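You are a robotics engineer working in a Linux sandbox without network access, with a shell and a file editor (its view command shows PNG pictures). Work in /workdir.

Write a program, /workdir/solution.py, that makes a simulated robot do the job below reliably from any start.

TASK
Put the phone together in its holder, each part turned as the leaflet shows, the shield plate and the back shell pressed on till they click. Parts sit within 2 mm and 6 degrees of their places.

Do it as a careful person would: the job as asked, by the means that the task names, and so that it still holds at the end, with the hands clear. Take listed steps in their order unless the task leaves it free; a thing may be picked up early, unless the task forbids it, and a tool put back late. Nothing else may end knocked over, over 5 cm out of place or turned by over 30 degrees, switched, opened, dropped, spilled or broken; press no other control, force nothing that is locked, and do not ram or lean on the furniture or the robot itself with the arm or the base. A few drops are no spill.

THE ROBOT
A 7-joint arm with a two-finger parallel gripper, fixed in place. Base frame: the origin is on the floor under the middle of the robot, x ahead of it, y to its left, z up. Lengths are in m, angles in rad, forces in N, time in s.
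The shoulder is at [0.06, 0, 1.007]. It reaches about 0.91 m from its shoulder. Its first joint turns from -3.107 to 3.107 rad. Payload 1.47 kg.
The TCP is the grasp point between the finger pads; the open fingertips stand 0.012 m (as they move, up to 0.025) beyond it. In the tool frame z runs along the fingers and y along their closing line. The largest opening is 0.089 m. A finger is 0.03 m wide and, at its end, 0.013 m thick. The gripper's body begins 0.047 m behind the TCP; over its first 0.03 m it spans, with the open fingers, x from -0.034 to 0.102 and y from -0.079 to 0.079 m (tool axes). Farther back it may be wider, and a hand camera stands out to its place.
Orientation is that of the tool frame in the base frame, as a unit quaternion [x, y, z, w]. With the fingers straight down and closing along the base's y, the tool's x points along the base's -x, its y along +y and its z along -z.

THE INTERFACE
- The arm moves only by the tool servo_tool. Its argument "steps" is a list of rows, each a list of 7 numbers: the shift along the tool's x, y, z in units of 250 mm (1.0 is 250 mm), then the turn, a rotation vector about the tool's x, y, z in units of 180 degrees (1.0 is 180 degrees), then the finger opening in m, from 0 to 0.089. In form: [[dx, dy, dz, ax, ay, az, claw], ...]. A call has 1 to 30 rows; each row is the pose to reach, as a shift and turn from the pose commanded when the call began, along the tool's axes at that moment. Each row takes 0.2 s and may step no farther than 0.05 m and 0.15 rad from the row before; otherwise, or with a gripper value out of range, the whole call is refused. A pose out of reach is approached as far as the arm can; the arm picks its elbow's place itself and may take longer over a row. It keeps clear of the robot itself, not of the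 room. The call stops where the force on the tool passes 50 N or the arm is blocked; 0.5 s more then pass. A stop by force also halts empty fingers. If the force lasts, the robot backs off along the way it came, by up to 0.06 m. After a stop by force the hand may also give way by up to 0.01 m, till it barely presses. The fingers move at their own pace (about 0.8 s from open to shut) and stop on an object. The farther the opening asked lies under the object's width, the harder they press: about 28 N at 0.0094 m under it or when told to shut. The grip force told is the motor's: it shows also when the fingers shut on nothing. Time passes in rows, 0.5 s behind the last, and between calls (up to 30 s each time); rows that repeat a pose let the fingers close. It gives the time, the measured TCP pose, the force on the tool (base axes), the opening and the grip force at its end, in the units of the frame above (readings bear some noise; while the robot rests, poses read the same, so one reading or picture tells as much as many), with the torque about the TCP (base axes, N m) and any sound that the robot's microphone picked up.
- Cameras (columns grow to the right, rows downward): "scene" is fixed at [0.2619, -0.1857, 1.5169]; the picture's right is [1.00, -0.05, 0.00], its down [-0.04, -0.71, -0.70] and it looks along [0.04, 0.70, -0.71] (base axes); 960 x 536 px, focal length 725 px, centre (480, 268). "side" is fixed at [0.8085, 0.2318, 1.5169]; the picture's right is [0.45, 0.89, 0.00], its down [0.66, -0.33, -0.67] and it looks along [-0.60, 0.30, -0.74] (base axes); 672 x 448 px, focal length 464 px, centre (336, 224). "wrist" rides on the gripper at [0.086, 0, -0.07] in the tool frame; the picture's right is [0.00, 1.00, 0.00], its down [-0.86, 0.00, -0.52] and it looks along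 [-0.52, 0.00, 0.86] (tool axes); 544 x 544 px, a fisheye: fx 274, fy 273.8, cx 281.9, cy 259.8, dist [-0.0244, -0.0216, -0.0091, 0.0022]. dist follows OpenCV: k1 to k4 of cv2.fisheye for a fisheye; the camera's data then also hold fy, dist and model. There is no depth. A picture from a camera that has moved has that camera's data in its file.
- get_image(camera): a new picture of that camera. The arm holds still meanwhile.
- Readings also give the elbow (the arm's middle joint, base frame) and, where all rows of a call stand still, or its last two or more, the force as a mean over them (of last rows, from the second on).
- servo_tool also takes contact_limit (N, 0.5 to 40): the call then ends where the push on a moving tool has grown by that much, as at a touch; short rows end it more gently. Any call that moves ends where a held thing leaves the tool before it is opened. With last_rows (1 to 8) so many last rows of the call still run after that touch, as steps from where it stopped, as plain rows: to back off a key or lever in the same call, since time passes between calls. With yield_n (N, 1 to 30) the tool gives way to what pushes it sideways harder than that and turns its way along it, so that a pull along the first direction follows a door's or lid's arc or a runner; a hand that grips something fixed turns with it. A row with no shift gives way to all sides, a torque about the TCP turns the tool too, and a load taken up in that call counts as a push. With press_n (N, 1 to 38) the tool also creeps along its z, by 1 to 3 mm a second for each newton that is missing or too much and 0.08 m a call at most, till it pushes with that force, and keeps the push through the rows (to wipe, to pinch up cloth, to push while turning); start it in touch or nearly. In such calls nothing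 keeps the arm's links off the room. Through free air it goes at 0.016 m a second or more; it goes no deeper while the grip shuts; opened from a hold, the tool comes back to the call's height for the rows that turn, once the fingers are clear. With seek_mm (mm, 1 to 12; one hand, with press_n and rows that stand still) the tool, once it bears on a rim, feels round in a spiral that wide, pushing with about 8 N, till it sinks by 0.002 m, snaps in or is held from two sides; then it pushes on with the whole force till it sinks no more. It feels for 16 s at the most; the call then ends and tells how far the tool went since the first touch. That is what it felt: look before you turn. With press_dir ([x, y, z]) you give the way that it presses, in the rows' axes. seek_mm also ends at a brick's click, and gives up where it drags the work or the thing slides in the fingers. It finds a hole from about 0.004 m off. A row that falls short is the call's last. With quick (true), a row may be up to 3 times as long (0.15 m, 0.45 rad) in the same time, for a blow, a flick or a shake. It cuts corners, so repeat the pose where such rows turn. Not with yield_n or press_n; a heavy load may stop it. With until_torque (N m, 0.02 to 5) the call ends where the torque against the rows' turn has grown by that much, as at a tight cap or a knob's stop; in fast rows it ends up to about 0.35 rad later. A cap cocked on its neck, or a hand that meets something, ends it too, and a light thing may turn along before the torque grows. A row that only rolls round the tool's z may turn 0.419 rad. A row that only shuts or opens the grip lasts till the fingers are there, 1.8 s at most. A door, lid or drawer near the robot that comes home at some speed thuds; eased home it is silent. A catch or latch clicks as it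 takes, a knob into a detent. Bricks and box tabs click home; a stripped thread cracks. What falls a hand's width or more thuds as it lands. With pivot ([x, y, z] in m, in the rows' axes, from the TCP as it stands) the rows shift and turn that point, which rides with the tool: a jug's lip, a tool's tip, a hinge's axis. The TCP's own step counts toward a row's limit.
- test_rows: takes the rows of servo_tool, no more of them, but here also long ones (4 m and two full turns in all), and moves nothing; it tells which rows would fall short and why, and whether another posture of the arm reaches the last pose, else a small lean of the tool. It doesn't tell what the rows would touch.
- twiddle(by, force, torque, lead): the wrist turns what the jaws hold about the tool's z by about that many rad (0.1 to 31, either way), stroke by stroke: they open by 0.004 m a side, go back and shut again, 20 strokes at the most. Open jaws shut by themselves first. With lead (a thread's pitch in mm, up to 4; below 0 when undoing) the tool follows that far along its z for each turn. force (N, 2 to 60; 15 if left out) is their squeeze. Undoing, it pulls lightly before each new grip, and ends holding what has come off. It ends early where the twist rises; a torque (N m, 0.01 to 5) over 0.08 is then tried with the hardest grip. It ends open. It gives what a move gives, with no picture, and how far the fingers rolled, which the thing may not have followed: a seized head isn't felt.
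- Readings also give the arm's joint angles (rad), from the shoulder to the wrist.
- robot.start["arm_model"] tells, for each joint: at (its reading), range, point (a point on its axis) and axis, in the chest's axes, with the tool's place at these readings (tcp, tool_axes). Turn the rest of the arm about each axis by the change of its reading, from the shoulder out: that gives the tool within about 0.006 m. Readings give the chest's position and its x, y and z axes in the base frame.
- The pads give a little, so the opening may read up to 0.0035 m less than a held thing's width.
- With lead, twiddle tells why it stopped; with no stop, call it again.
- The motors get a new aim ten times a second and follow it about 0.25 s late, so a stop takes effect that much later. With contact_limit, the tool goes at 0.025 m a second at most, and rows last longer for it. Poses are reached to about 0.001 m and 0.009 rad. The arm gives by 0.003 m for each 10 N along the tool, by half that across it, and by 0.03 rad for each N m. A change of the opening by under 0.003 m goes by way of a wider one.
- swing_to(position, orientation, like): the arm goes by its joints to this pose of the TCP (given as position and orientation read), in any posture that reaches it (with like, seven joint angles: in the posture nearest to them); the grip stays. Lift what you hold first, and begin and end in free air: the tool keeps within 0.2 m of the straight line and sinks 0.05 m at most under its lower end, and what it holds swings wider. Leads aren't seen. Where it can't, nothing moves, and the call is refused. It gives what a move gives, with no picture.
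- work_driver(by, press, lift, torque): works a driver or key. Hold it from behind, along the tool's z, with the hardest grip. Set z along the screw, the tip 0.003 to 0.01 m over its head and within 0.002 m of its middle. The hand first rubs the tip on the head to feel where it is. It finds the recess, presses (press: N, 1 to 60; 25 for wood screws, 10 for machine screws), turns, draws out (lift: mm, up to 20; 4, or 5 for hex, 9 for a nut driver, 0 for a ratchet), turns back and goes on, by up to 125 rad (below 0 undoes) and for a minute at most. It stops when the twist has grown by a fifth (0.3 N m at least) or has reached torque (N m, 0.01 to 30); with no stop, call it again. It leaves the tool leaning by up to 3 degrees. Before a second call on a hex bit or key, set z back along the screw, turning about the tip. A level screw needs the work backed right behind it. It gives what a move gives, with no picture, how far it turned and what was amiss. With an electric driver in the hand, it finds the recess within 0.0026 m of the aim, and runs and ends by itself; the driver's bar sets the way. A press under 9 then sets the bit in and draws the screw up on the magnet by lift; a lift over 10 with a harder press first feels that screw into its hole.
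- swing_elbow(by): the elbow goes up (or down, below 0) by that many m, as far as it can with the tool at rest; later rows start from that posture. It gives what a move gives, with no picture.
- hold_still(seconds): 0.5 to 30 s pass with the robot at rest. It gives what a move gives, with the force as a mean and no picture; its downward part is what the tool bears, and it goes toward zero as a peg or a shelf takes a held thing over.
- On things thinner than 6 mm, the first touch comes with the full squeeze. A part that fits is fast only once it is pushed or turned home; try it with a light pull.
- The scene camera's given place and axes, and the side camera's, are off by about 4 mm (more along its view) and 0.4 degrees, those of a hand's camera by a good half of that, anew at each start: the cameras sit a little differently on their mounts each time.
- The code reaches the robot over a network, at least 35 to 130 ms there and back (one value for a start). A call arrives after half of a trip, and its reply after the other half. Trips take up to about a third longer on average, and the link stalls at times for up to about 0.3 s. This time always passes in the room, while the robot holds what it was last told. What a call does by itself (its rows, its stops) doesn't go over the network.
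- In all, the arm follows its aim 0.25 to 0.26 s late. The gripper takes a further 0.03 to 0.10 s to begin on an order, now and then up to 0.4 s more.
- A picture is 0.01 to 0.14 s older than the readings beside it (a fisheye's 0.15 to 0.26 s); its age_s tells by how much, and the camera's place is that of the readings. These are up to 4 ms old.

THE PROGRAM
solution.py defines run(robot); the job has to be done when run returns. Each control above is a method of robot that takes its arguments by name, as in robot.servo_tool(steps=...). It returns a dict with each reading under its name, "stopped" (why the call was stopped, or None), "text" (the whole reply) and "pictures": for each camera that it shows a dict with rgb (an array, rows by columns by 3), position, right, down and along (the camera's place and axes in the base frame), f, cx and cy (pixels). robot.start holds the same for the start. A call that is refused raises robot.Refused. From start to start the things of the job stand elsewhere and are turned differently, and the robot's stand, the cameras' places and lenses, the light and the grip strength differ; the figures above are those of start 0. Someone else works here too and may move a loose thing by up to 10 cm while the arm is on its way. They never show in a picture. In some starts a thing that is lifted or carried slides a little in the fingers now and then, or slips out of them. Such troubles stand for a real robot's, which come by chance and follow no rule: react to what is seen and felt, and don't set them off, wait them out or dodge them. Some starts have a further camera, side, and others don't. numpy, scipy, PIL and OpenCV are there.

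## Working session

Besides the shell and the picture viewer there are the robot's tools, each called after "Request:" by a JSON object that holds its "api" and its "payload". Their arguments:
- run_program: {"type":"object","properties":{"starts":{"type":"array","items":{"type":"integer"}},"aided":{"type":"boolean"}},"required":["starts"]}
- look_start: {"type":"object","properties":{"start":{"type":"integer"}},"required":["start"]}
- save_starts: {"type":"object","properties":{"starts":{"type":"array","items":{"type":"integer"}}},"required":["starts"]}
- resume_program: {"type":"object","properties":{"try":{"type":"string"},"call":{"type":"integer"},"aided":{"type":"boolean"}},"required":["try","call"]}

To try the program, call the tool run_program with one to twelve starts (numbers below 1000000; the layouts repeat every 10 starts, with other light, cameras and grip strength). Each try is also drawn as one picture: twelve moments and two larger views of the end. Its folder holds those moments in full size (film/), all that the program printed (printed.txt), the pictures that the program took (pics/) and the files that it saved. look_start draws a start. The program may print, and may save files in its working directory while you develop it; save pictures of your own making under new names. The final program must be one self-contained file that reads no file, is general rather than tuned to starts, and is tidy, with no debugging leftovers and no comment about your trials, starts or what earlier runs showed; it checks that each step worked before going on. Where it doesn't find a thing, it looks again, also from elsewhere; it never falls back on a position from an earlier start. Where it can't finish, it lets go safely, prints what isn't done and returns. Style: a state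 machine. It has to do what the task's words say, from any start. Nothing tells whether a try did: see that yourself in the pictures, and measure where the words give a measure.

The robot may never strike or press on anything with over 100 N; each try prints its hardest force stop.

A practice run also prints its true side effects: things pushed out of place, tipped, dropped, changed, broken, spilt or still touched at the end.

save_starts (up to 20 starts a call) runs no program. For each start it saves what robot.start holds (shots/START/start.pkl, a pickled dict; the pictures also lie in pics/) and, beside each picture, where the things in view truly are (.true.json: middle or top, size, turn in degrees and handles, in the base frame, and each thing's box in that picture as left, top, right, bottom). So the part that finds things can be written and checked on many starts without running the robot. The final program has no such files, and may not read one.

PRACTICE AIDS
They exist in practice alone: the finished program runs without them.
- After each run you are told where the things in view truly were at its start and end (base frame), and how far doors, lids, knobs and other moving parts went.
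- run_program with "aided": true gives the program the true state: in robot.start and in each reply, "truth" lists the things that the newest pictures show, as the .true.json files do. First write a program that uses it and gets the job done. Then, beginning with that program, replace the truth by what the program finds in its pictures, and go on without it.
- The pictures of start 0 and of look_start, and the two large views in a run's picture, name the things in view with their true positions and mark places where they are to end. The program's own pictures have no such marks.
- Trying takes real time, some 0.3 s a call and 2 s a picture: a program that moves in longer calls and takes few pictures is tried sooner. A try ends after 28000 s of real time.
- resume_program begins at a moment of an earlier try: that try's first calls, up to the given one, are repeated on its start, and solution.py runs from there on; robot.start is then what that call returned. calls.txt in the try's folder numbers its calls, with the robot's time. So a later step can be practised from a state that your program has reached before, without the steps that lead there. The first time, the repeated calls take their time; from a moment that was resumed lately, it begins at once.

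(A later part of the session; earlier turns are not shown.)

```bash
cd /workdir/dev && cat s1_geom.py s2_models.py s4_arm.py
```

```text
"""Put the phone together in its holder, in the order of the leaflet.

Lengths are in mm and poses are 4 x 4 matrices in the base frame, unless a name says otherwise.
"""
import collections
import dataclasses
import functools
import itertools

import cv2
import numpy as np
from scipy.spatial.transform import Rotation

UP = np.array([0.0, 0.0, 1.0])


# ---------------------------------------------------------------------------- poses

def pose(position=(0, 0, 0), rotvec=(0, 0, 0)):
    out = np.eye(4)
    out[:3, :3] = cv2.Rodrigues(np.asarray(rotvec, float))[0]
    out[:3, 3] = position
    return out


def shift(x=0.0, y=0.0, z=0.0):
    return pose((x, y, z))


def turn(axis, degrees):
    return pose(rotvec=np.radians(degrees) * np.eye(3)["xyz".index(axis)])


def inverse(a):
    out = np.eye(4)
    out[:3, :3] = a[:3, :3].T
    out[:3, 3] = -a[:3, :3].T @ a[:3, 3]
    return out


def apply(a, points):
    return np.asarray(points, float) @ a[:3, :3].T + a[:3, 3]


def twist(a):
    """Shift and rotation vector of a pose."""
    return np.concatenate([a[:3, 3], Rotation.from_matrix(a[:3, :3]).as_rotvec()])


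def unit(v):
    return np.asarray(v, float) / max(np.linalg.norm(v), 1e-9)


def heading(a):
    return np.degrees(np.arctan2(a[1, 0], a[0, 0]))


def lean(a):
    """Angle in degrees between a thing's own z and the vertical."""
    return np.degrees(np.arccos(np.clip(a[2, 2], -1, 1)))


def wrap(degrees):
    return (degrees + 180) % 360 - 180


def adjoint(a):
    """Carries a twist from a's own axes into the axes that a is given in."""
    out = np.zeros((6, 6))
    out[:3, :3] = out[3:, 3:] = a[:3, :3]
    out[:3, 3:] = np.cross(a[:3, 3], a[:3, :3].T).T
    return out


# ---------------------------------------------------------------------------- shapes

def rounded(x0, x1, y0, y1, radius=0.0):
    """Counter-clockwise outline of a rectangle with round corners."""
    radius = min(radius, (x1 - x0) / 2 - 0.01, (y1 - y0) / 2 - 0.01)
    arc = np.linspace(0, 90, 5) if radius > 0.3 else np.array([45.0])
    radius = radius if radius > 0.3 else 0.0
    corners = [(x1 - radius, y1 - radius), (x0 + radius, y1 - radius),
               (x0 + radius, y0 + radius), (x1 - radius, y0 + radius)]
    return np.array([(x + radius * np.cos(a), y + radius * np.sin(a))
                     for k, (x, y) in enumerate(corners) for a in np.radians(arc + 90 * k)])


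class Shape:
    """A body made of upright slabs.

    A row is (material, x0, x1, y0, y1, z0, z1, corner radius). A slab without thickness is a
    print on a face, and a "hole" is cut through the slab before it.
    """

    def __init__(self, rows):
        self.rows = rows
        self.starts, self.ends, self.edge_face = [], [], []
        self.normals, self.offsets, self.face_patch, self.patches = [], [], [], []
        slabs = []
        for material, x0, x1, y0, y1, z0, z1, radius in rows:
            outline = rounded(x0, x1, y0, y1, radius)
            if material == "hole":
                slabs[-1][1].append(outline[::-1])
            else:
                slabs.append((material, [outline], z0, z1))
        for slab in slabs:
            self._add_slab(*slab)
        for name in ("starts", "ends", "edge_face", "normals", "offsets", "face_patch"):
            setattr(self, name, np.array(getattr(self, name)))
        self.low, self.high = self.starts.min(0), self.starts.max(0)
        self.size, self.middle = self.high - self.low, (self.high + self.low) / 2
        self.corners = np.array(np.meshgrid(*zip(self.low, self.high))).reshape(3, -1).T

    def _add_slab(self, material, loops, z0, z1):
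        def at(loop, z):
            return np.column_stack([loop, np.full(len(loop), z)])

        self._add_face([at(loop, z1) for loop in loops], UP, (material, "top"))
        if z1 - z0 < 0.05:
            return
        self._add_face([at(loop, z0) for loop in loops], -UP, (material, "bottom"))
        for loop in loops:
            for a, b in zip(loop, np.roll(loop, -1, 0)):
                normal = unit([b[1] - a[1], a[0] - b[0], 0])
                quarter = round(np.degrees(np.arctan2(normal[1], normal[0])) / 90) % 4
                wall = np.array([[*a, z0], [*b, z0], [*b, z1], [*a, z1]])
                self._add_face([wall], normal, (material, quarter))

    def _add_face(self, loops, normal, patch):
        if patch not in self.patches:
            self.patches.append(patch)
        for loop in loops:
            self.starts.extend(loop)
            self.ends.extend(np.roll(loop, -1, 0))
            self.edge_face.extend([len(self.normals)] * len(loop))
        self.normals.append(normal)
        self.offsets.append(normal @ loops[0][0])
        self.face_patch.append(self.patches.index(patch))


def runs(counts):
    """0 .. n-1 for each n of counts, end to end."""
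    return np.arange(counts.sum()) - np.repeat(np.cumsum(counts) - counts, counts)


def rasterise(shape, placed, focal, centre, size):
    """Draws a shape, placed in a pinhole camera's axes: patch number + 1 and 1 / depth per pixel."""
    width, height = size
    normals = shape.normals @ placed[:3, :3].T
    offsets = shape.offsets + normals @ placed[:3, 3]
    keep = offsets[shape.edge_face] < -1e-3
    face = shape.edge_face[keep]
    a, b = (apply(placed, p[keep]) for p in (shape.starts, shape.ends))
    a, b = (focal * p[:, :2] / np.maximum(p[:, 2:], 5.0) + centre for p in (a, b))
    first, last = (np.clip(np.ceil(pick(a[:, 1], b[:, 1])), 0, height).astype(int)
                   for pick in (np.minimum, np.maximum))
    edge = np.repeat(np.arange(len(a)), last - first)
    row = first[edge] + runs(last - first)
    a, b, face = a[edge], b[edge], face[edge]
    column = a[:, 0] + (row - a[:, 1]) * (b[:, 0] - a[:, 0]) / (b[:, 1] - a[:, 1])
    column = np.clip(np.ceil(column), 0, width).astype(np.int64)
    crossings = np.sort((face * height + row) * (width + 1) + column)
    face, pixel = np.divmod(crossings[::2], height * (width + 1))
    row, column = np.divmod(pixel, width + 1)
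    length = crossings[1::2] - crossings[::2]
    plane = normals[face] / offsets[face, None] * 2.0 ** 36
    near = (plane[:, 0] * (column - centre[0]) + plane[:, 1] * (row - centre[1])) / focal + plane[:, 2]
    along = runs(length)
    keys = (np.repeat(near.astype(np.int64) * 256 + shape.face_patch[face] + 1, length)
            + np.repeat((plane[:, 0] / focal).astype(np.int64) * 256, length) * along)
    buffer = np.zeros(width * height, np.int64)
    np.maximum.at(buffer, np.repeat(row * width + column, length) + along, keys)
    buffer = buffer.reshape(height, width)
    return buffer & 255, buffer.astype(np.float32) * np.float32(2.0 ** -44)


def draw_flat(shape, placed, half, pitch):
    """Patch number + 1 and z of a shape seen from far above, on a grid of rows along y about the origin."""
    far, count = 6000.0, int(half / pitch)
    seen = np.diag([1.0, 1.0, -1.0, 1.0]) @ shift(z=-far) @ placed
    patch, near = rasterise(shape, seen, far / pitch, (count, count), (2 * count + 1,) * 2)
    return patch, far - 1 / np.maximum(near, 0.5 / far)


# ---------------------------------------------------------------------------- the kit

def disc(material, x, y, radius, z0, z1):
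    return material, x - radius, x + radius, y - radius, y + radius, z0, z1, radius


def block(material, x, y, length, width, z0, z1, radius=0.0):
    return material, x - length / 2, x + length / 2, y - width / 2, y + width / 2, z0, z1, radius


# Usual colour of each material where the trays read 140, and the spread of its log brightness.
TRAY_GREY = 140.0
COLOURS = {
    "black": ((58, 58, 58), 0.33), "glass": ((38, 38, 44), 0.35), "blue": ((47, 76, 130), 0.2),
    "brass": ((115, 108, 84), 0.35), "gold": ((165, 138, 72), 0.3), "green": ((51, 83, 63), 0.25),
    "mesh": ((145, 145, 143), 0.25), "navy": ((66, 78, 145), 0.3), "red": ((180, 78, 74), 0.22),
    "silver": ((171, 170, 167), 0.18), "slate": ((61, 77, 121), 0.2), "steel": ((140, 140, 138), 0.42),
    "violet": ((60, 65, 116), 0.22), "white": ((228, 218, 210), 0.2), "yellow": ((218, 162, 49), 0.2),
    "mat": ((52, 122, 145), 0.3), "tray": ((135, 135, 135), 0.2), "shade": ((85, 85, 85), 0.35),
    "floor": ((115, 115, 117), 0.35)}

# Parts are drawn as they lie in the phone: x along it, away from its cameras, and z up.
SHAPES = {
    "logic board": Shape([
        block("green", 0, 0, 33.5, 37.9, 0, 0.9, 4), ("steel", -14.47, 4.0, -16.59, 1.82, 0.9, 2.3, 0),
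        ("steel", -14.41, -3.02, 4.95, 15.77, 0.9, 2.3, 0), ("black", 0.13, 8.92, 6.01, 14.96, 0.9, 2.0, 0),
        ("gold", 11.55, 14.51, -3.11, 5.72, 0.9, 1.9, 0), ("gold", 11.55, 14.51, -15.11, -6.28, 0.9, 1.9, 0)]),
    "camera block": Shape([
        block("steel", 0, 0, 25.5, 11.34, 0, 4.55, 0.8),
        *[disc("black", x, 0, 3.56, 4.55, 5.2) for x in (-8.42, 0, 8.42)],
        *[disc("glass", x, 0, 2.3, 5.22, 5.22) for x in (-8.42, 0, 8.42)]]),
    "port board": Shape([
        block("blue", 0, 0, 20, 38, 0, 0.75, 4.2), ("steel", 2.65, 9.59, 2.76, 11.02, 0.75, 1.7, 0),
        ("gold", -8.02, -5.14, -11.9, -2.03, 0.75, 1.65, 0)]),
    "coin motor": Shape([disc("brass", 0, 0, 4.95, 0, 3.3), disc("black", 0, 0, 3.84, 3.5, 3.5)]),
    "loudspeaker": Shape([
        block("black", 0, 0, 19.9, 37.9, 0, 2.45, 4), ("silver", -6.05, 5.9, -14.93, 0.91, 2.47, 2.47, 0),
        ("mesh", -4.76, 4.61, -13.64, -0.38, 2.49, 2.49, 0), ("gold", -7.03, -3.04, 12.54, 15.51, 2.47, 2.47, 0),
        ("gold", -7.03, -3.04, 8.03, 10.99, 2.47, 2.47, 0)]),
    "pouch cell": Shape([
        block("black", 0, 0, 65, 51.8, 0, 3.9, 1.75), ("yellow", -32.33, -23.96, -24.5, 24.5, 3.92, 3.92, 0),
        ("white", 10.11, 28.55, -20.05, -6.03, 3.92, 3.92, 0), ("mesh", 11.08, 26.73, -19.1, -7.06, 3.94, 3.94, 0)]),
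    "shield plate": Shape([
        ("slate", -62.1, -20, -26.15, 13.62, 0, 0.85, 4.2), ("slate", -62.1, -20, 0, 13.62, 0, 0.85, 0),
        ("slate", -30.39, 42.25, -26.15, 26.15, 0, 0.85, 0), ("black", 30, 62.1, -26.15, 26.15, 0, 0.83, 4.2),
        ("steel", -25.99, 42.25, -25.26, 25.26, 0.87, 0.87, 0), disc("violet", -38.92, 0, 5.83, 0.87, 0.87)]),
    "back shell": Shape([
        block("navy", 0, 0, 131.9, 60, 0, 3.7, 7.9), ("black", -58.64, -30.74, 13.74, 26.41, 3.7, 4.0, 5),
        disc("white", -53.15, 9.03, 1.87, 3.72, 3.72), disc("violet", -39.15, 0, 5.9, 3.72, 3.72)]),
    "sim carrier": Shape([
        ("red", -7.52, 7.52, -13.39, 13.49, 0, 1.2, 2.5), ("red", -8.35, 8.35, -13.49, -12.15, -0.6, 2.0, 0),
        ("white", -4.43, 4.43, -5.17, 7.25, 1.22, 1.22, 0), ("gold", -3.57, 3.57, -3.15, 5.33, 1.24, 1.24, 0)])}
ORDER = list(SHAPES)
LOGIC, CAMERA, PORT, MOTOR, SPEAKER, CELL, SHIELD, SHELL, SIM = ORDER

# The most misfit that a true match of each part leaves.
MISFIT_LIMIT = {LOGIC: 0.55, CAMERA: 0.48, PORT: 0.62, MOTOR: 0.62, SPEAKER: 0.42, CELL: 0.68, SHIELD: 0.65,
                SHELL: 0.68, SIM: 0.45}
FRAME_MISFIT_LIMIT = 0.6

# Places in the phone, from the middle of the frame's underside.
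SEATS = {LOGIC: (-45.2, -7.05, 3.99), CAMERA: (-44.55, 20.23, 1.88), PORT: (51.9, -7.05, 2.03),
         MOTOR: (52.15, 19.5, 3.3), SPEAKER: (51.9, -7.05, 3.7), CELL: (6.78, 0, 2.03),
         SHIELD: (0, 0, 6.8), SHELL: (0, 0, 4.85), SIM: (-45.8, -17.85, 1.5)}
SLOT_WALL, SIM_LET_GO, SIM_NOSE = -29.8, -16.5, np.array([0, 13.49, 0.6])
FRAME = Shape([
    block("rim", 0, 0, 131.74, 59.82, 0, 4.85, 8.1), block("hole", 0, 0, 124.96, 53.22, 0, 0, 4.3),
    block("lip", 0, 0, 128.38, 56.72, 4.85, 7.78, 6.4), block("hole", 0, 0, 124.96, 53.22, 0, 0, 4.3),
    ("logic floor", -62.48, -27.93, -26.61, 12.5, 3.99, 3.99, 3.0),
    ("rib", -62.48, -27.93, -26.61, 12.5, 3.89, 3.89, 0),
    ("camera floor", -62.48, -27.93, 12.5, 26.61, 1.88, 1.88, 0),
    ("cell floor", -27.93, 41.35, -26.61, 26.61, 2.03, 2.03, 0),
    ("port floor", 41.35, 62.48, -26.61, 14.04, 2.03, 2.03, 0),
    ("rib", -27.93, -26.6, -26.61, 26.61, 1, 6.72, 0), ("rib", 40.16, 41.35, -26.61, 26.61, 1, 6.72, 0),
    ("rib", -62.48, -27.93, 12.5, 13.85, 1, 6.72, 0),
    ("rib", -62.48, -58.16, 13.85, 26.61, 1, 6.83, 0), ("rib", -30.95, -27.93, 13.85, 26.61, 1, 6.83, 0),
    ("rib", 41.35, 62.48, 12.5, 26.61, 1, 6.72, 0), ("hole", 46.68, 57.61, 14.04, 24.97, 0, 0, 0),
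    ("motor floor", 46.68, 57.61, 14.04, 24.97, 3.79, 3.79, 0)])

# The mat and what stands on it, each from the middle of the mat's surface under it.
MAT_SIZE, HOLDER_SIZE = (660, 340), (170, 84)
FRAME_HEIGHT, TRAY_HEIGHT, STAND_HEIGHT = 26.5, 2.5, 11.5
HOLDER = Shape([
    block("steel", 0, 0, *HOLDER_SIZE, 0, 4, 6), block("steel", 0, 0, 146, 46, 4, 20),
    *[block("black", x, y, 7.5, 6, 4, 31.8) for x, y in ((-48, 33), (0, 33), (48, 33), (-26, -33), (48, -33))],
    *[block("black", x, 0, 7, 31, 20, 31.8) for x in (-69.5, 69.5)]])
TRAYS = {
    (150, 200): {LOGIC: (-45, 65, 23.6, 26.5), CAMERA: (40, 65, 17.9, 8), PORT: (-45, -8, 14, 26.6),
                 SPEAKER: (40, -8, 14, 26.6), MOTOR: (-45, -75, 7, 7), SIM: (40, -75, 9.2, 17)},
    (150, 250): {SHELL: (0, 92, 100, 40), SHIELD: (0, -2, 95, 26), CELL: (0, -92, 50, 38)}}


# ---------------------------------------------------------------------------- the hand

HAND_CAMERA = shift(85.7, 0, -70) @ turn("y", -31.16) @ turn("z", 90)
LENS_CIRCLE, PALM_EDGE = 1.02, 0.56
WIDE_OPEN, SHOULDER_X, MOST_SWIVEL = 89.0, 60.0, 168.0
STILL = 5


def tip_reach(opening):
    """How far the fingertips stand beyond the TCP."""
    return float(np.interp(opening, [0, 10, 20, 40, 60, 75, 89], [24.6, 25.0, 25.1, 24.0, 21.0, 17.1, 12.0]))


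def hand_silhouette(opening):
    """Boxes in the tool's axes that cover the fingers in the hand camera's picture."""
    tip, half = tip_reach(opening), opening / 2
    return [box for side in (-1, 1) for box in (
        ((-16, side * (half - 0.2), tip - 40), (16, side * (half + 8), tip + 0.6)),
        ((-16, side * (half + 4), tip - 40), (16, side * (half + 15), tip - 10)),
        ((-15, side * (half - 1), -50), (15, side * (half + 30), tip - 40)))]


# ---------------------------------------------------------------------------- the arm

def pointing_down(position, facing, tilt=0.0, roll=0.0):
    """Tool pose with the camera's side toward `facing`; a tilt above 0 raises the camera, a roll one finger."""
    return pose(position) @ turn("z", facing) @ turn("x", 180 + roll) @ turn("y", tilt)


def facing_of(tool):
    return np.degrees(np.arctan2(tool[1, 1], tool[0, 1])) + 90


def tilt_of(tool):
    return np.degrees(np.arctan2(tool[2, 0], -tool[2, 2]))


def roll_of(tool):
    return -np.degrees(np.arcsin(np.clip(tool[2, 1], -1, 1)))


def bearing(position):
    """Direction of a point as the shoulder sees it."""
    return np.degrees(np.arctan2(position[1], position[0] - SHOULDER_X))


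def swivel(tool):
    """How far the wrist is turned from facing straight away from the robot."""
    return wrap(facing_of(tool) - bearing(tool[:3, 3]))


def viewpoint(target, facing, ahead, height, tilt=0.0):
    """Tool pose that puts the camera above a target and ahead of it, looking back at it."""
    camera = apply(pose(target) @ turn("z", facing), [ahead, 0, height])
    return pointing_down(camera, facing, tilt) @ pose(-HAND_CAMERA[:3, 3])


class Hand:
    """The arm and its gripper. `aim` is the pose last commanded and `claw` the opening."""

    def __init__(self, robot):
        self.robot = robot
        self.reading = robot.start
        self.aim = self.pose
        self.claw = WIDE_OPEN
        self.mount, self.gain = np.eye(4), 1.0
        self.clicks = 0

    @property
    def pose(self):
        return pose(1000 * np.asarray(self.reading["position"]),
                    Rotation.from_quat(self.reading["orientation"]).as_rotvec())

    @property
    def opening(self):
        return 1000 * self.reading["grip_width"]

    @property
    def force(self):
        return np.asarray(self.reading["contact_force"], float)

    @property
    def tip_height(self):
        return self.pose[2, 3] - tip_reach(self.opening)

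    def send(self, path, **options):
        """Runs through the poses; returns whether it got to the end."""
        for first in range(0, len(path), 20):
            rows = path[first:first + 20]
            steps = [twist(inverse(self.aim) @ row) / np.repeat([250, np.pi], 3) for row in rows]
            self.reading = self.robot.servo_tool(
                steps=[[*map(float, step), self.claw / 1000] for step in steps], **options)
            self.clicks += any(sound in str(self.reading.get("heard")) for sound in ("snap", "click"))
            if self.reading["stopped"]:
                self.aim = self.pose
                return False
            self.aim = rows[-1]
        return True

    def move(self, *goals, step=30.0, rest=0, **options):
        """Goes in straight lines; the wrist turns the way that keeps it within its range."""
        def state(tool):
            return np.array([*tool[:3, 3], swivel(tool), tilt_of(tool), roll_of(tool)])

        path, start = [], state(self.aim)
        for goal in map(state, goals):
            change = goal - start
            swing = change[3] + wrap(bearing(goal) - bearing(start))
            count = int(max(np.linalg.norm(change[:3]) / step, np.linalg.norm([swing, *change[4:]]) / 6.0)) + 1
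            for *position, turned, tilt, roll in np.linspace(start, goal, count + 1)[1:]:
                path.append(pointing_down(position, turned + bearing(position), tilt, roll))
            start = goal
        return self.send(path + path[-1:] * rest, **options)

    def travel(self, goal, height, **options):
        """Goes up, across with the TCP at least at that height, and down to the goal."""
        over = [shift(z=max(height - tool[2, 3], 0)) @ tool for tool in (self.aim, goal)]
        if over[0][2, 3] > self.aim[2, 3] + 1 and not self.move(over[0], step=12):
            return False
        return self.move(over[1], over[1], goal, **options)

    def settle(self, goal, across=0.2, up=0.3, tries=30):
        """The joints move in small jumps: aims anew till the reading is close to the goal."""
        for k in range(tries):
            error = twist(inverse(self.pose) @ goal)
            slack = 1 + max(0, k - 12) / 12
            if (np.abs(error) < slack * np.array([across, across, up, 0.008, 0.008, across / 60])).all():
                return True
            push = self.force @ self.pose[:3, :3]
            error[:3] = np.where((np.abs(push) > 2.5) & (push * error[:3] < 0), 0.3 * np.sign(push), error[:3])
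            wobble = 0.002 * np.array([np.sin(2.4 * k), np.cos(1.7 * k), 0])
            if not self.send([self.aim @ pose(0.7 * error[:3], 0.5 * error[3:] + wobble)]):
                return False
        return False

    def push(self, direction, force, reach):
        """Creeps along a direction till it pushes with that force; returns whether it came to that."""
        for _ in range(int(reach)):
            lacking = force + self.force @ direction
            stride = 2.0 if 6 < lacking < force - 3 else 1.0
            if not self.send([pose(stride * direction) @ self.aim]) or -self.force @ direction >= force:
                return True
        return False

    def grip(self, claw, rest=1):
        self.claw = float(np.clip(claw, 0, WIDE_OPEN))
        return self.send([self.aim] * rest)

    def holds(self, width):
        return self.reading["grasp_force"] > 3 and abs(self.opening - width) < 3

    def look(self):
        picture = self.robot.get_image(camera="wrist")["pictures"]["wrist"]
        return View(picture, self.mount, self.opening, self.gain)
```

```bash
cd /workdir/dev && cat s3_vis.py s3b_bench.py
```

```text
# ---------------------------------------------------------------------------- pictures

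def blur(image, sigma):
    return cv2.GaussianBlur(image, (0, 0), sigma).reshape(image.shape)


def hues(rgb):
    """Log brightness, and log red and log blue against green."""
    logs = np.log(np.maximum(rgb, 0) + 20.0)
    return np.stack([logs.mean(-1), logs[..., 0] - logs[..., 1], logs[..., 2] - logs[..., 1]], -1)


class View:
    """A picture and the pose of its camera. The hand camera's mount error is kept in `mount`."""

    def __init__(self, picture, mount=None, opening=None, gain=1.0):
        self.data = picture
        self.rgb = np.asarray(picture["rgb"], np.float32) * np.float32(gain)
        axes = np.column_stack([picture[k] for k in ("right", "down", "along")])
        self.told = pose(1000 * np.asarray(picture["position"]), Rotation.from_matrix(axes).as_rotvec())
        self.mount = np.eye(4) if mount is None else mount
        self.clear = np.ones(self.rgb.shape[:2], np.float32)
        if opening is not None:
            self._mask_hand(opening)

    @property
    def camera(self):
        return self.told @ self.mount

    def pixels(self, points):
        """Where points, given in the camera's axes, lie in the picture."""
        data = self.data
        x, y, z = np.moveaxis(points, -1, 0)
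        if data.get("model") == "fisheye":
            radius = np.hypot(x, y) + 1e-9
            angle = np.minimum(np.arctan2(radius, z), 1.4)
            scale = angle * np.polyval([*data["dist"][::-1], 1.0], angle ** 2) / radius
        else:
            scale = 1 / np.maximum(z, 1e-3)
        return np.stack([data["cx"] + data["f"] * scale * x,
                         data["cy"] + data.get("fy", data["f"]) * scale * y], -1).astype(np.float32)

    def sample(self, points, smooth=0.0):
        """Colours at a grid of points in the camera's axes, and whether they can be seen."""
        where = self.pixels(points)
        rgb = blur(self.rgb, smooth) if smooth > 0.3 else self.rgb
        return (cv2.remap(rgb, where, None, cv2.INTER_CUBIC, borderMode=cv2.BORDER_REPLICATE),
                (cv2.remap(self.clear, where, None, cv2.INTER_LINEAR) > 0.99) & (points[..., 2] > 0))

    def _mask_hand(self, opening):
        rows, columns = np.indices(self.clear.shape)
        rows, columns = (rows - self.data["cy"]) / self.data["f"], (columns - self.data["cx"]) / self.data["f"]
        self.clear[(np.hypot(rows, columns) > LENS_CIRCLE) | (rows > PALM_EDGE)] = 0
        from_tool = inverse(HAND_CAMERA @ self.mount)
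        for low, high in hand_silhouette(opening):
            grid = np.array(np.meshgrid(*np.linspace(low, high, 5).T)).reshape(3, -1).T
            hull = cv2.convexHull(self.pixels(apply(from_tool, grid)))
            cv2.fillConvexPoly(self.clear, np.round(hull).astype(np.int32), 0)


class Window:
    """A piece of a view as a pinhole camera aimed at a thing would see it."""

    FINE = 3

    def __init__(self, view, shape, placed, margin, step=1.0):
        seen = inverse(view.camera) @ placed
        corners = apply(seen, shape.corners)
        z = unit(sum(map(unit, corners)))
        y = unit(np.cross(z, seen[:3, 0] + 0.09 * seen[:3, 1]))
        self.view, self.aim = view, np.eye(4)
        self.aim[:3, :3] = np.column_stack([np.cross(y, z), y, z])
        self.focal = view.data["f"] / step
        corners = corners @ self.aim[:3, :3]
        flat = self.focal * np.clip(corners[:, :2] / np.maximum(corners[:, 2:], 5.0), -1.3, 1.3)
        self.pitch = max(corners[:, 2].mean(), 5.0) / self.focal
        border = margin / self.pitch + 3
        self.centre = np.ceil(border - flat.min(0))
        self.size = np.ceil(flat.max(0) + border + self.centre).astype(int)
        x, y = np.meshgrid(*[(np.arange(n) - c) / self.focal for n, c in zip(self.size, self.centre)])
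        self.rays = np.stack([x, y, np.ones_like(x)], -1).astype(np.float32)
        self.rgb, self.clear = view.sample(self.rays @ self.aim[:3, :3].T, 0.45 * (step - 1))

    @property
    def camera(self):
        return self.view.camera @ self.aim

    def draw(self, shape, placed, fine=FINE):
        return rasterise(shape, inverse(self.camera) @ placed, self.focal * fine,
                         (self.centre + 0.5) * fine - 0.5, self.size * fine)

    def hide(self, shape, placed, others):
        """Leaves out the pixels where other things stand in front of the shape."""
        own = cv2.dilate(self.draw(shape, placed, 1)[1], np.ones((5, 5), np.uint8))
        for other, where in others:
            near = self.draw(other, where, 1)[1]
            front = (own > 0) & (near > own * 1.004)
            self.clear &= cv2.dilate(front.astype(np.uint8), np.ones((3, 3), np.uint8)) == 0


class Match:
    """How a shape at a pose compares with a window; each face's colour is taken from the picture."""

    def __init__(self, window, shape, placed):
        width, height = window.size
        fine, count = window.FINE, len(shape.patches) + 1
        patch, near = window.draw(shape, placed)
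        seen = np.flatnonzero(np.bincount(patch.ravel(), minlength=count) + (np.arange(count) == 0))
        number = np.zeros(count, np.int64)
        number[seen] = np.arange(len(seen))
        cell = np.arange(width * height).reshape(height, width).repeat(fine, 0).repeat(fine, 1)
        cover = np.bincount((cell * len(seen) + number[patch]).ravel(), minlength=width * height * len(seen))
        cover = blur(cover.reshape(height, width, -1).astype(np.float32) / fine ** 2, 0.9)
        image = blur(window.rgb, 0.55)
        clear = cv2.erode(window.clear.astype(np.uint8), np.ones((3, 3), np.uint8)) > 0

        behind = (clear & (cover[..., 0] > 0.97)).astype(np.float32)[..., None]
        backdrop = ((blur(image * behind, 2.0) + 1e-4 * image) / (blur(behind, 2.0) + 1e-4))
        own = clear & (cover[..., 0] < 0.9)
        shares = cover[own][:, 1:]
        rest = (image - backdrop * cover[..., :1])[own]
        usual = np.array([COLOURS.get(shape.patches[k - 1][0], COLOURS["black"])[0] for k in seen[1:]], float)
        usual = usual.reshape(-1, 3)
        colours = np.linalg.solve(shares.T @ shares + 0.3 * np.eye(len(usual)), shares.T @ rest + 0.3 * usual)
        colours = np.clip(colours, 0, 290).astype(np.float32)
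        area = shares.sum(0) * [shape.patches[k - 1][1] == "top" for k in seen[1:]] + 1e-6
        found, wanted = (hues(c) - np.average(hues(c), 0, area) for c in (colours, usual))
        self.pattern = (area @ (found * wanted).sum(1) + 0.3) / (area @ (wanted ** 2).sum(1) + 0.3)
        drawn = cover[..., 1:] @ colours + backdrop * cover[..., :1]

        near = cv2.dilate(near, np.ones((fine, fine), np.uint8))[fine // 2::fine, fine // 2::fine]
        near = cv2.dilate(np.ascontiguousarray(near), np.ones((5, 5), np.uint8))
        used = clear & (near > 0)
        mask = used.astype(np.float32)[..., None]
        norm = blur(mask, 2.5) + 1e-4

        def detail(values):
            return (values - blur(values * mask, 2.5) / norm) * mask

        slopes = []
        for order in ((1, 0), (0, 1)):
            moving = cv2.Sobel(drawn, -1, *order, ksize=1) - cv2.Sobel(backdrop, -1, *order, ksize=1) * cover[..., :1]
            slopes.append(detail(moving / 2)[used])
        error, total = detail(image - drawn), detail(image)
        weight = 1 / (1 + blur((error ** 2).sum(-1), 1.0)[used] / 500)
        point = window.rays[used] / near[used, None]
        x, y, _ = window.rays[used].T
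        one, zero = np.ones_like(x), np.zeros_like(x)
        flows = [np.column_stack(d) * (window.focal * near[used, None]) for d in ((one, zero, -x), (zero, one, -y))]
        flows = [np.hstack([f, np.cross(point, f)]) for f in flows]
        jacobian = -sum(s[:, :, None] * f[:, None, :] for s, f in zip(slopes, flows)).reshape(-1, 6)
        jacobian = jacobian @ adjoint(inverse(window.camera) @ placed)
        weighted = jacobian.T * np.repeat(weight, 3) / 2000
        self.information = weighted @ jacobian
        self.gradient = weighted @ error[used].ravel()
        self.detail, self.unexplained = (np.sqrt((v[used] ** 2).sum(-1) + 25).astype(float) - 5 for v in (total, error))
        self.detail, self.unexplained = (v.sum() * window.pitch ** 2 for v in (self.detail, self.unexplained))
        self.visible = own.sum() / max((cover[..., 0] < 0.9).sum(), 1)
        self.drawn, self.error, self.weight, self.used = drawn, error, weight, used


def refine(shape, placed, views, steps=(2.5, 1.0), prior=None, others=(), rounds=8):
    """Moves a pose till the shape matches the views; returns it with the last matches.

    `prior` is a pose and the spread (mm, rad; in its own axes) that is allowed around it.
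    """
    matches = []
    for step in steps:
        windows = [Window(view, shape, placed, 2.0 * step + 1, step) for view in views]
        for window in windows:
            if others:
                window.hide(shape, placed, others)
        for _ in range(rounds):
            matches = [Match(window, shape, placed) for window in windows]
            damping = np.diag([0.3] * 3 + [30.0] * 3)
            information = sum(m.information for m in matches) + damping
            gradient = sum(m.gradient for m in matches)
            if prior is not None:
                stiffness = 1 / np.square(prior[1])
                information = information + np.diag(stiffness)
                gradient = gradient + stiffness * twist(inverse(placed) @ prior[0])
            change = 1.3 * np.linalg.solve(information, gradient)
            travel = np.abs(apply(pose(change[:3], change[3:]), shape.corners) - shape.corners).max()
            change *= min(1.0, 1.2 * step / max(travel, 1e-6))
            placed = placed @ pose(change[:3], change[3:])
            if travel < 0.04 * step ** 2:
                break
    return placed, matches


def misfit(matches):
    """The share of the pictures' detail that the drawn shape leaves unexplained; the worst may be glare."""
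    shares = sorted((m.unexplained + 1) / (m.detail + 1e-3) + max(0.0, 0.5 - m.pattern) + (m.visible < 0.15)
                    for m in matches)
    return float(np.mean(shares[:max(1, len(shares) - 1)]))


def calibrate(shape, placed, views, steps=(4.0, 2.0, 1.0), rounds=5):
    """Finds a level thing's pose and the hand camera's mount error from views all round it."""
    mount = views[0].mount
    for step in steps:
        windows = [Window(view, shape, placed, 2.0 * step + 2, step) for view in views]
        for _ in range(rounds):
            stiffness = 1 / np.square([50, 50, 50, 1e-4, 1e-4, 1, 3, 3, 3, 0.006, 0.006, 0.006])
            information = np.diag(stiffness)
            gradient = -stiffness * np.concatenate([np.zeros(6), twist(mount)])
            matches = [Match(window, shape, placed) for window in windows]
            for view, match in zip(views, matches):
                chain = np.hstack([np.eye(6), -adjoint(inverse(placed) @ view.camera)])
                information += chain.T @ match.information @ chain
                gradient += chain.T @ match.gradient
            change = 1.2 * np.linalg.solve(information, gradient)
            placed, mount = placed @ pose(change[:3], change[3:6]), mount @ pose(change[6:9], change[9:])
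            for view in views:
                view.mount = mount
            if np.abs(change[[0, 1, 2, 6, 7, 8]]).max() < 0.03 * step:
                break
    return placed, mount, matches


# ---------------------------------------------------------------------------- finding the bench

def from_above(view, centre, half, pitch):
    """Colours of a level square in rows along y, and where the view shows it."""
    axis = np.arange(-int(half / pitch), int(half / pitch) + 1) * pitch
    points = np.stack([*np.meshgrid(axis, axis), np.zeros((len(axis),) * 2)], -1) + centre
    return view.sample(apply(inverse(view.camera), points))


def mat_map(view, centre, half, pitch):
    """1 where a level square has the mat's colour, -1 where it has another, 0 where it is unseen."""
    rgb, clear = from_above(view, centre, half, pitch)
    _, red, blue = np.moveaxis(hues(rgb), -1, 0)
    return np.where((red < -0.35) & (blue > -0.05) & (blue < 0.42), 1, -1).astype(np.float32) * clear


def find_rectangle(signs, centre, half, pitch, size, border):
    """The best place for a rectangle that is 1 inside and -1 round about, and its score up to 1."""
    reach = np.ceil((np.hypot(*size) / 2 + border) / pitch)
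    x, y = np.meshgrid(*[np.arange(-reach, reach + 1) * pitch] * 2)
    best = (-1.0, None)
    for yaw in np.arange(0, 180, 3.0):
        along, across = apply(turn("z", -yaw), np.stack([x, y, 0 * x], -1))[..., :2].transpose(2, 0, 1)
        outside = np.maximum(np.abs(along) - size[0] / 2, np.abs(across) - size[1] / 2)
        inner, outer = (outside < 0) & (outside > -1.5 * border), (outside > 0) & (outside < border)
        kernel = (inner / inner.sum() - outer / outer.sum()).astype(np.float32) / 2
        _, score, _, (column, row) = cv2.minMaxLoc(cv2.filter2D(signs, -1, kernel, borderType=cv2.BORDER_CONSTANT))
        if score > best[0]:
            best = score, pose(centre + [column * pitch - half, row * pitch - half, 0]) @ turn("z", yaw)
    return best


def find_mat(views):
    """The mat lies at the height where the views agree on it. Returns its pose or None."""
    def agreement(height):
        maps = np.array([mat_map(view, height * UP, 1000, 10) for view in views])
        votes, against = (maps > 0).sum(0), (maps < 0).sum(0)
        return (votes > 1).sum() / (((votes > 0) & (votes + against > 1)).sum() + 100)

    centre = max(np.arange(500, 1000, 5), key=agreement) * UP
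    signs = np.sign(sum(mat_map(view, centre, 1000, 8) for view in views) + 0.5 * np.max(
        [mat_map(view, centre, 1000, 8) > 0 for view in views], 0)).astype(np.float32)
    score, mat = find_rectangle(signs, centre, 1000, 8, MAT_SIZE, 25)
    return mat if score > 0.4 else None


def find_plates(views, mat):
    """Rough poses of the holder and the trays by their sizes; those not seen are left out."""
    centre = mat[:3, 3]
    signs = -np.sign(sum(mat_map(view, centre, 420, 3) for view in views))
    found = {size: find_rectangle(signs, centre, 420, 3, size, 12) for size in (HOLDER_SIZE, *TRAYS)}
    return {size: where for size, (score, where) in found.items() if score > 0.6}


def tray_shape(size, stands=()):
    return Shape([block("tray", 0, 0, *size, 0, TRAY_HEIGHT, 6),
                  *[block("tray", *stand, TRAY_HEIGHT, STAND_HEIGHT) for stand in stands]])


class Bench:
    """Where the frame, the trays and the parts are. A part whose place is unknown is not in `parts`."""

    def __init__(self, mat, frame):
        self.frame = frame
        self.level = frame[2, 3] - FRAME_HEIGHT
        self.mat = pose([*mat[:2, 3], self.level]) @ turn("z", heading(mat))
        self.trays, self.stands, self.parts = {}, {}, {}

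    def add_tray(self, size, rough, views):
        facing = heading(self.frame) + wrap(2 * (heading(rough) - heading(self.frame))) / 2
        rough = pose([*rough[:2, 3], self.level]) @ turn("z", facing)
        tray, _ = refine(tray_shape(size), rough, views, (6, 2.5), (rough, [10, 10, 0.01, 1e-4, 1e-4, 0.1]), rounds=5)
        self.trays[size] = tray_shape(size, TRAYS[size].values()), tray
        self.stands.update({name: tray @ shift(x, y, STAND_HEIGHT) for name, (x, y, _, _) in TRAYS[size].items()})

    def seat(self, name):
        return self.frame @ shift(*SEATS[name])

    def in_frame(self, placed):
        x, y, z = apply(inverse(self.frame), placed[:3, 3])
        return abs(x) < FRAME.high[0] and abs(y) < FRAME.high[1] and z > -2

    def things(self, without=None):
        """Shapes and poses of all that is known to be on the mat."""
        return [(HOLDER, self.frame @ shift(z=-FRAME_HEIGHT)), (FRAME, self.frame), *self.trays.values(),
                *[(SHAPES[name], where) for name, where in self.parts.items() if name != without]]


class Relief:
    """The heights of all that is known on the bench, in a square about a centre."""

    def __init__(self, bench, centre, half, without=None, pitch=0.5):
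        self.centre, self.pitch, self.count = np.array([*centre[:2], 0.0]), pitch, int(half / pitch)
        self.heights = np.full((2 * self.count + 1,) * 2, bench.level, np.float32)
        for shape, where in bench.things(without):
            local = pose(-self.centre - bench.level * UP) @ where
            if np.linalg.norm(local[:2, 3]) < 1.42 * half + np.linalg.norm(shape.size) / 2:
                self.heights = np.maximum(self.heights, draw_flat(shape, local, half, pitch)[1] + bench.level)
        self.grown = {0: self.heights}

    @property
    def points(self):
        axis = np.arange(-self.count, self.count + 1) * self.pitch
        return np.stack([*np.meshgrid(axis, axis), self.heights], -1) + self.centre

    def at(self, points, margin=0):
        """The greatest height within a margin of each point; the least, if the margin is below 0."""
        if margin not in self.grown:
            round_about = cv2.getStructuringElement(cv2.MORPH_ELLIPSE, (2 * round(abs(margin) / self.pitch) + 1,) * 2)
            self.grown[margin] = (cv2.dilate if margin > 0 else cv2.erode)(self.heights, round_about)
        cells = np.clip((points - self.centre)[..., :2] / self.pitch + self.count + 0.5, 0, 2 * self.count).astype(int)
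        return self.grown[margin][cells[..., 1], cells[..., 0]]
```

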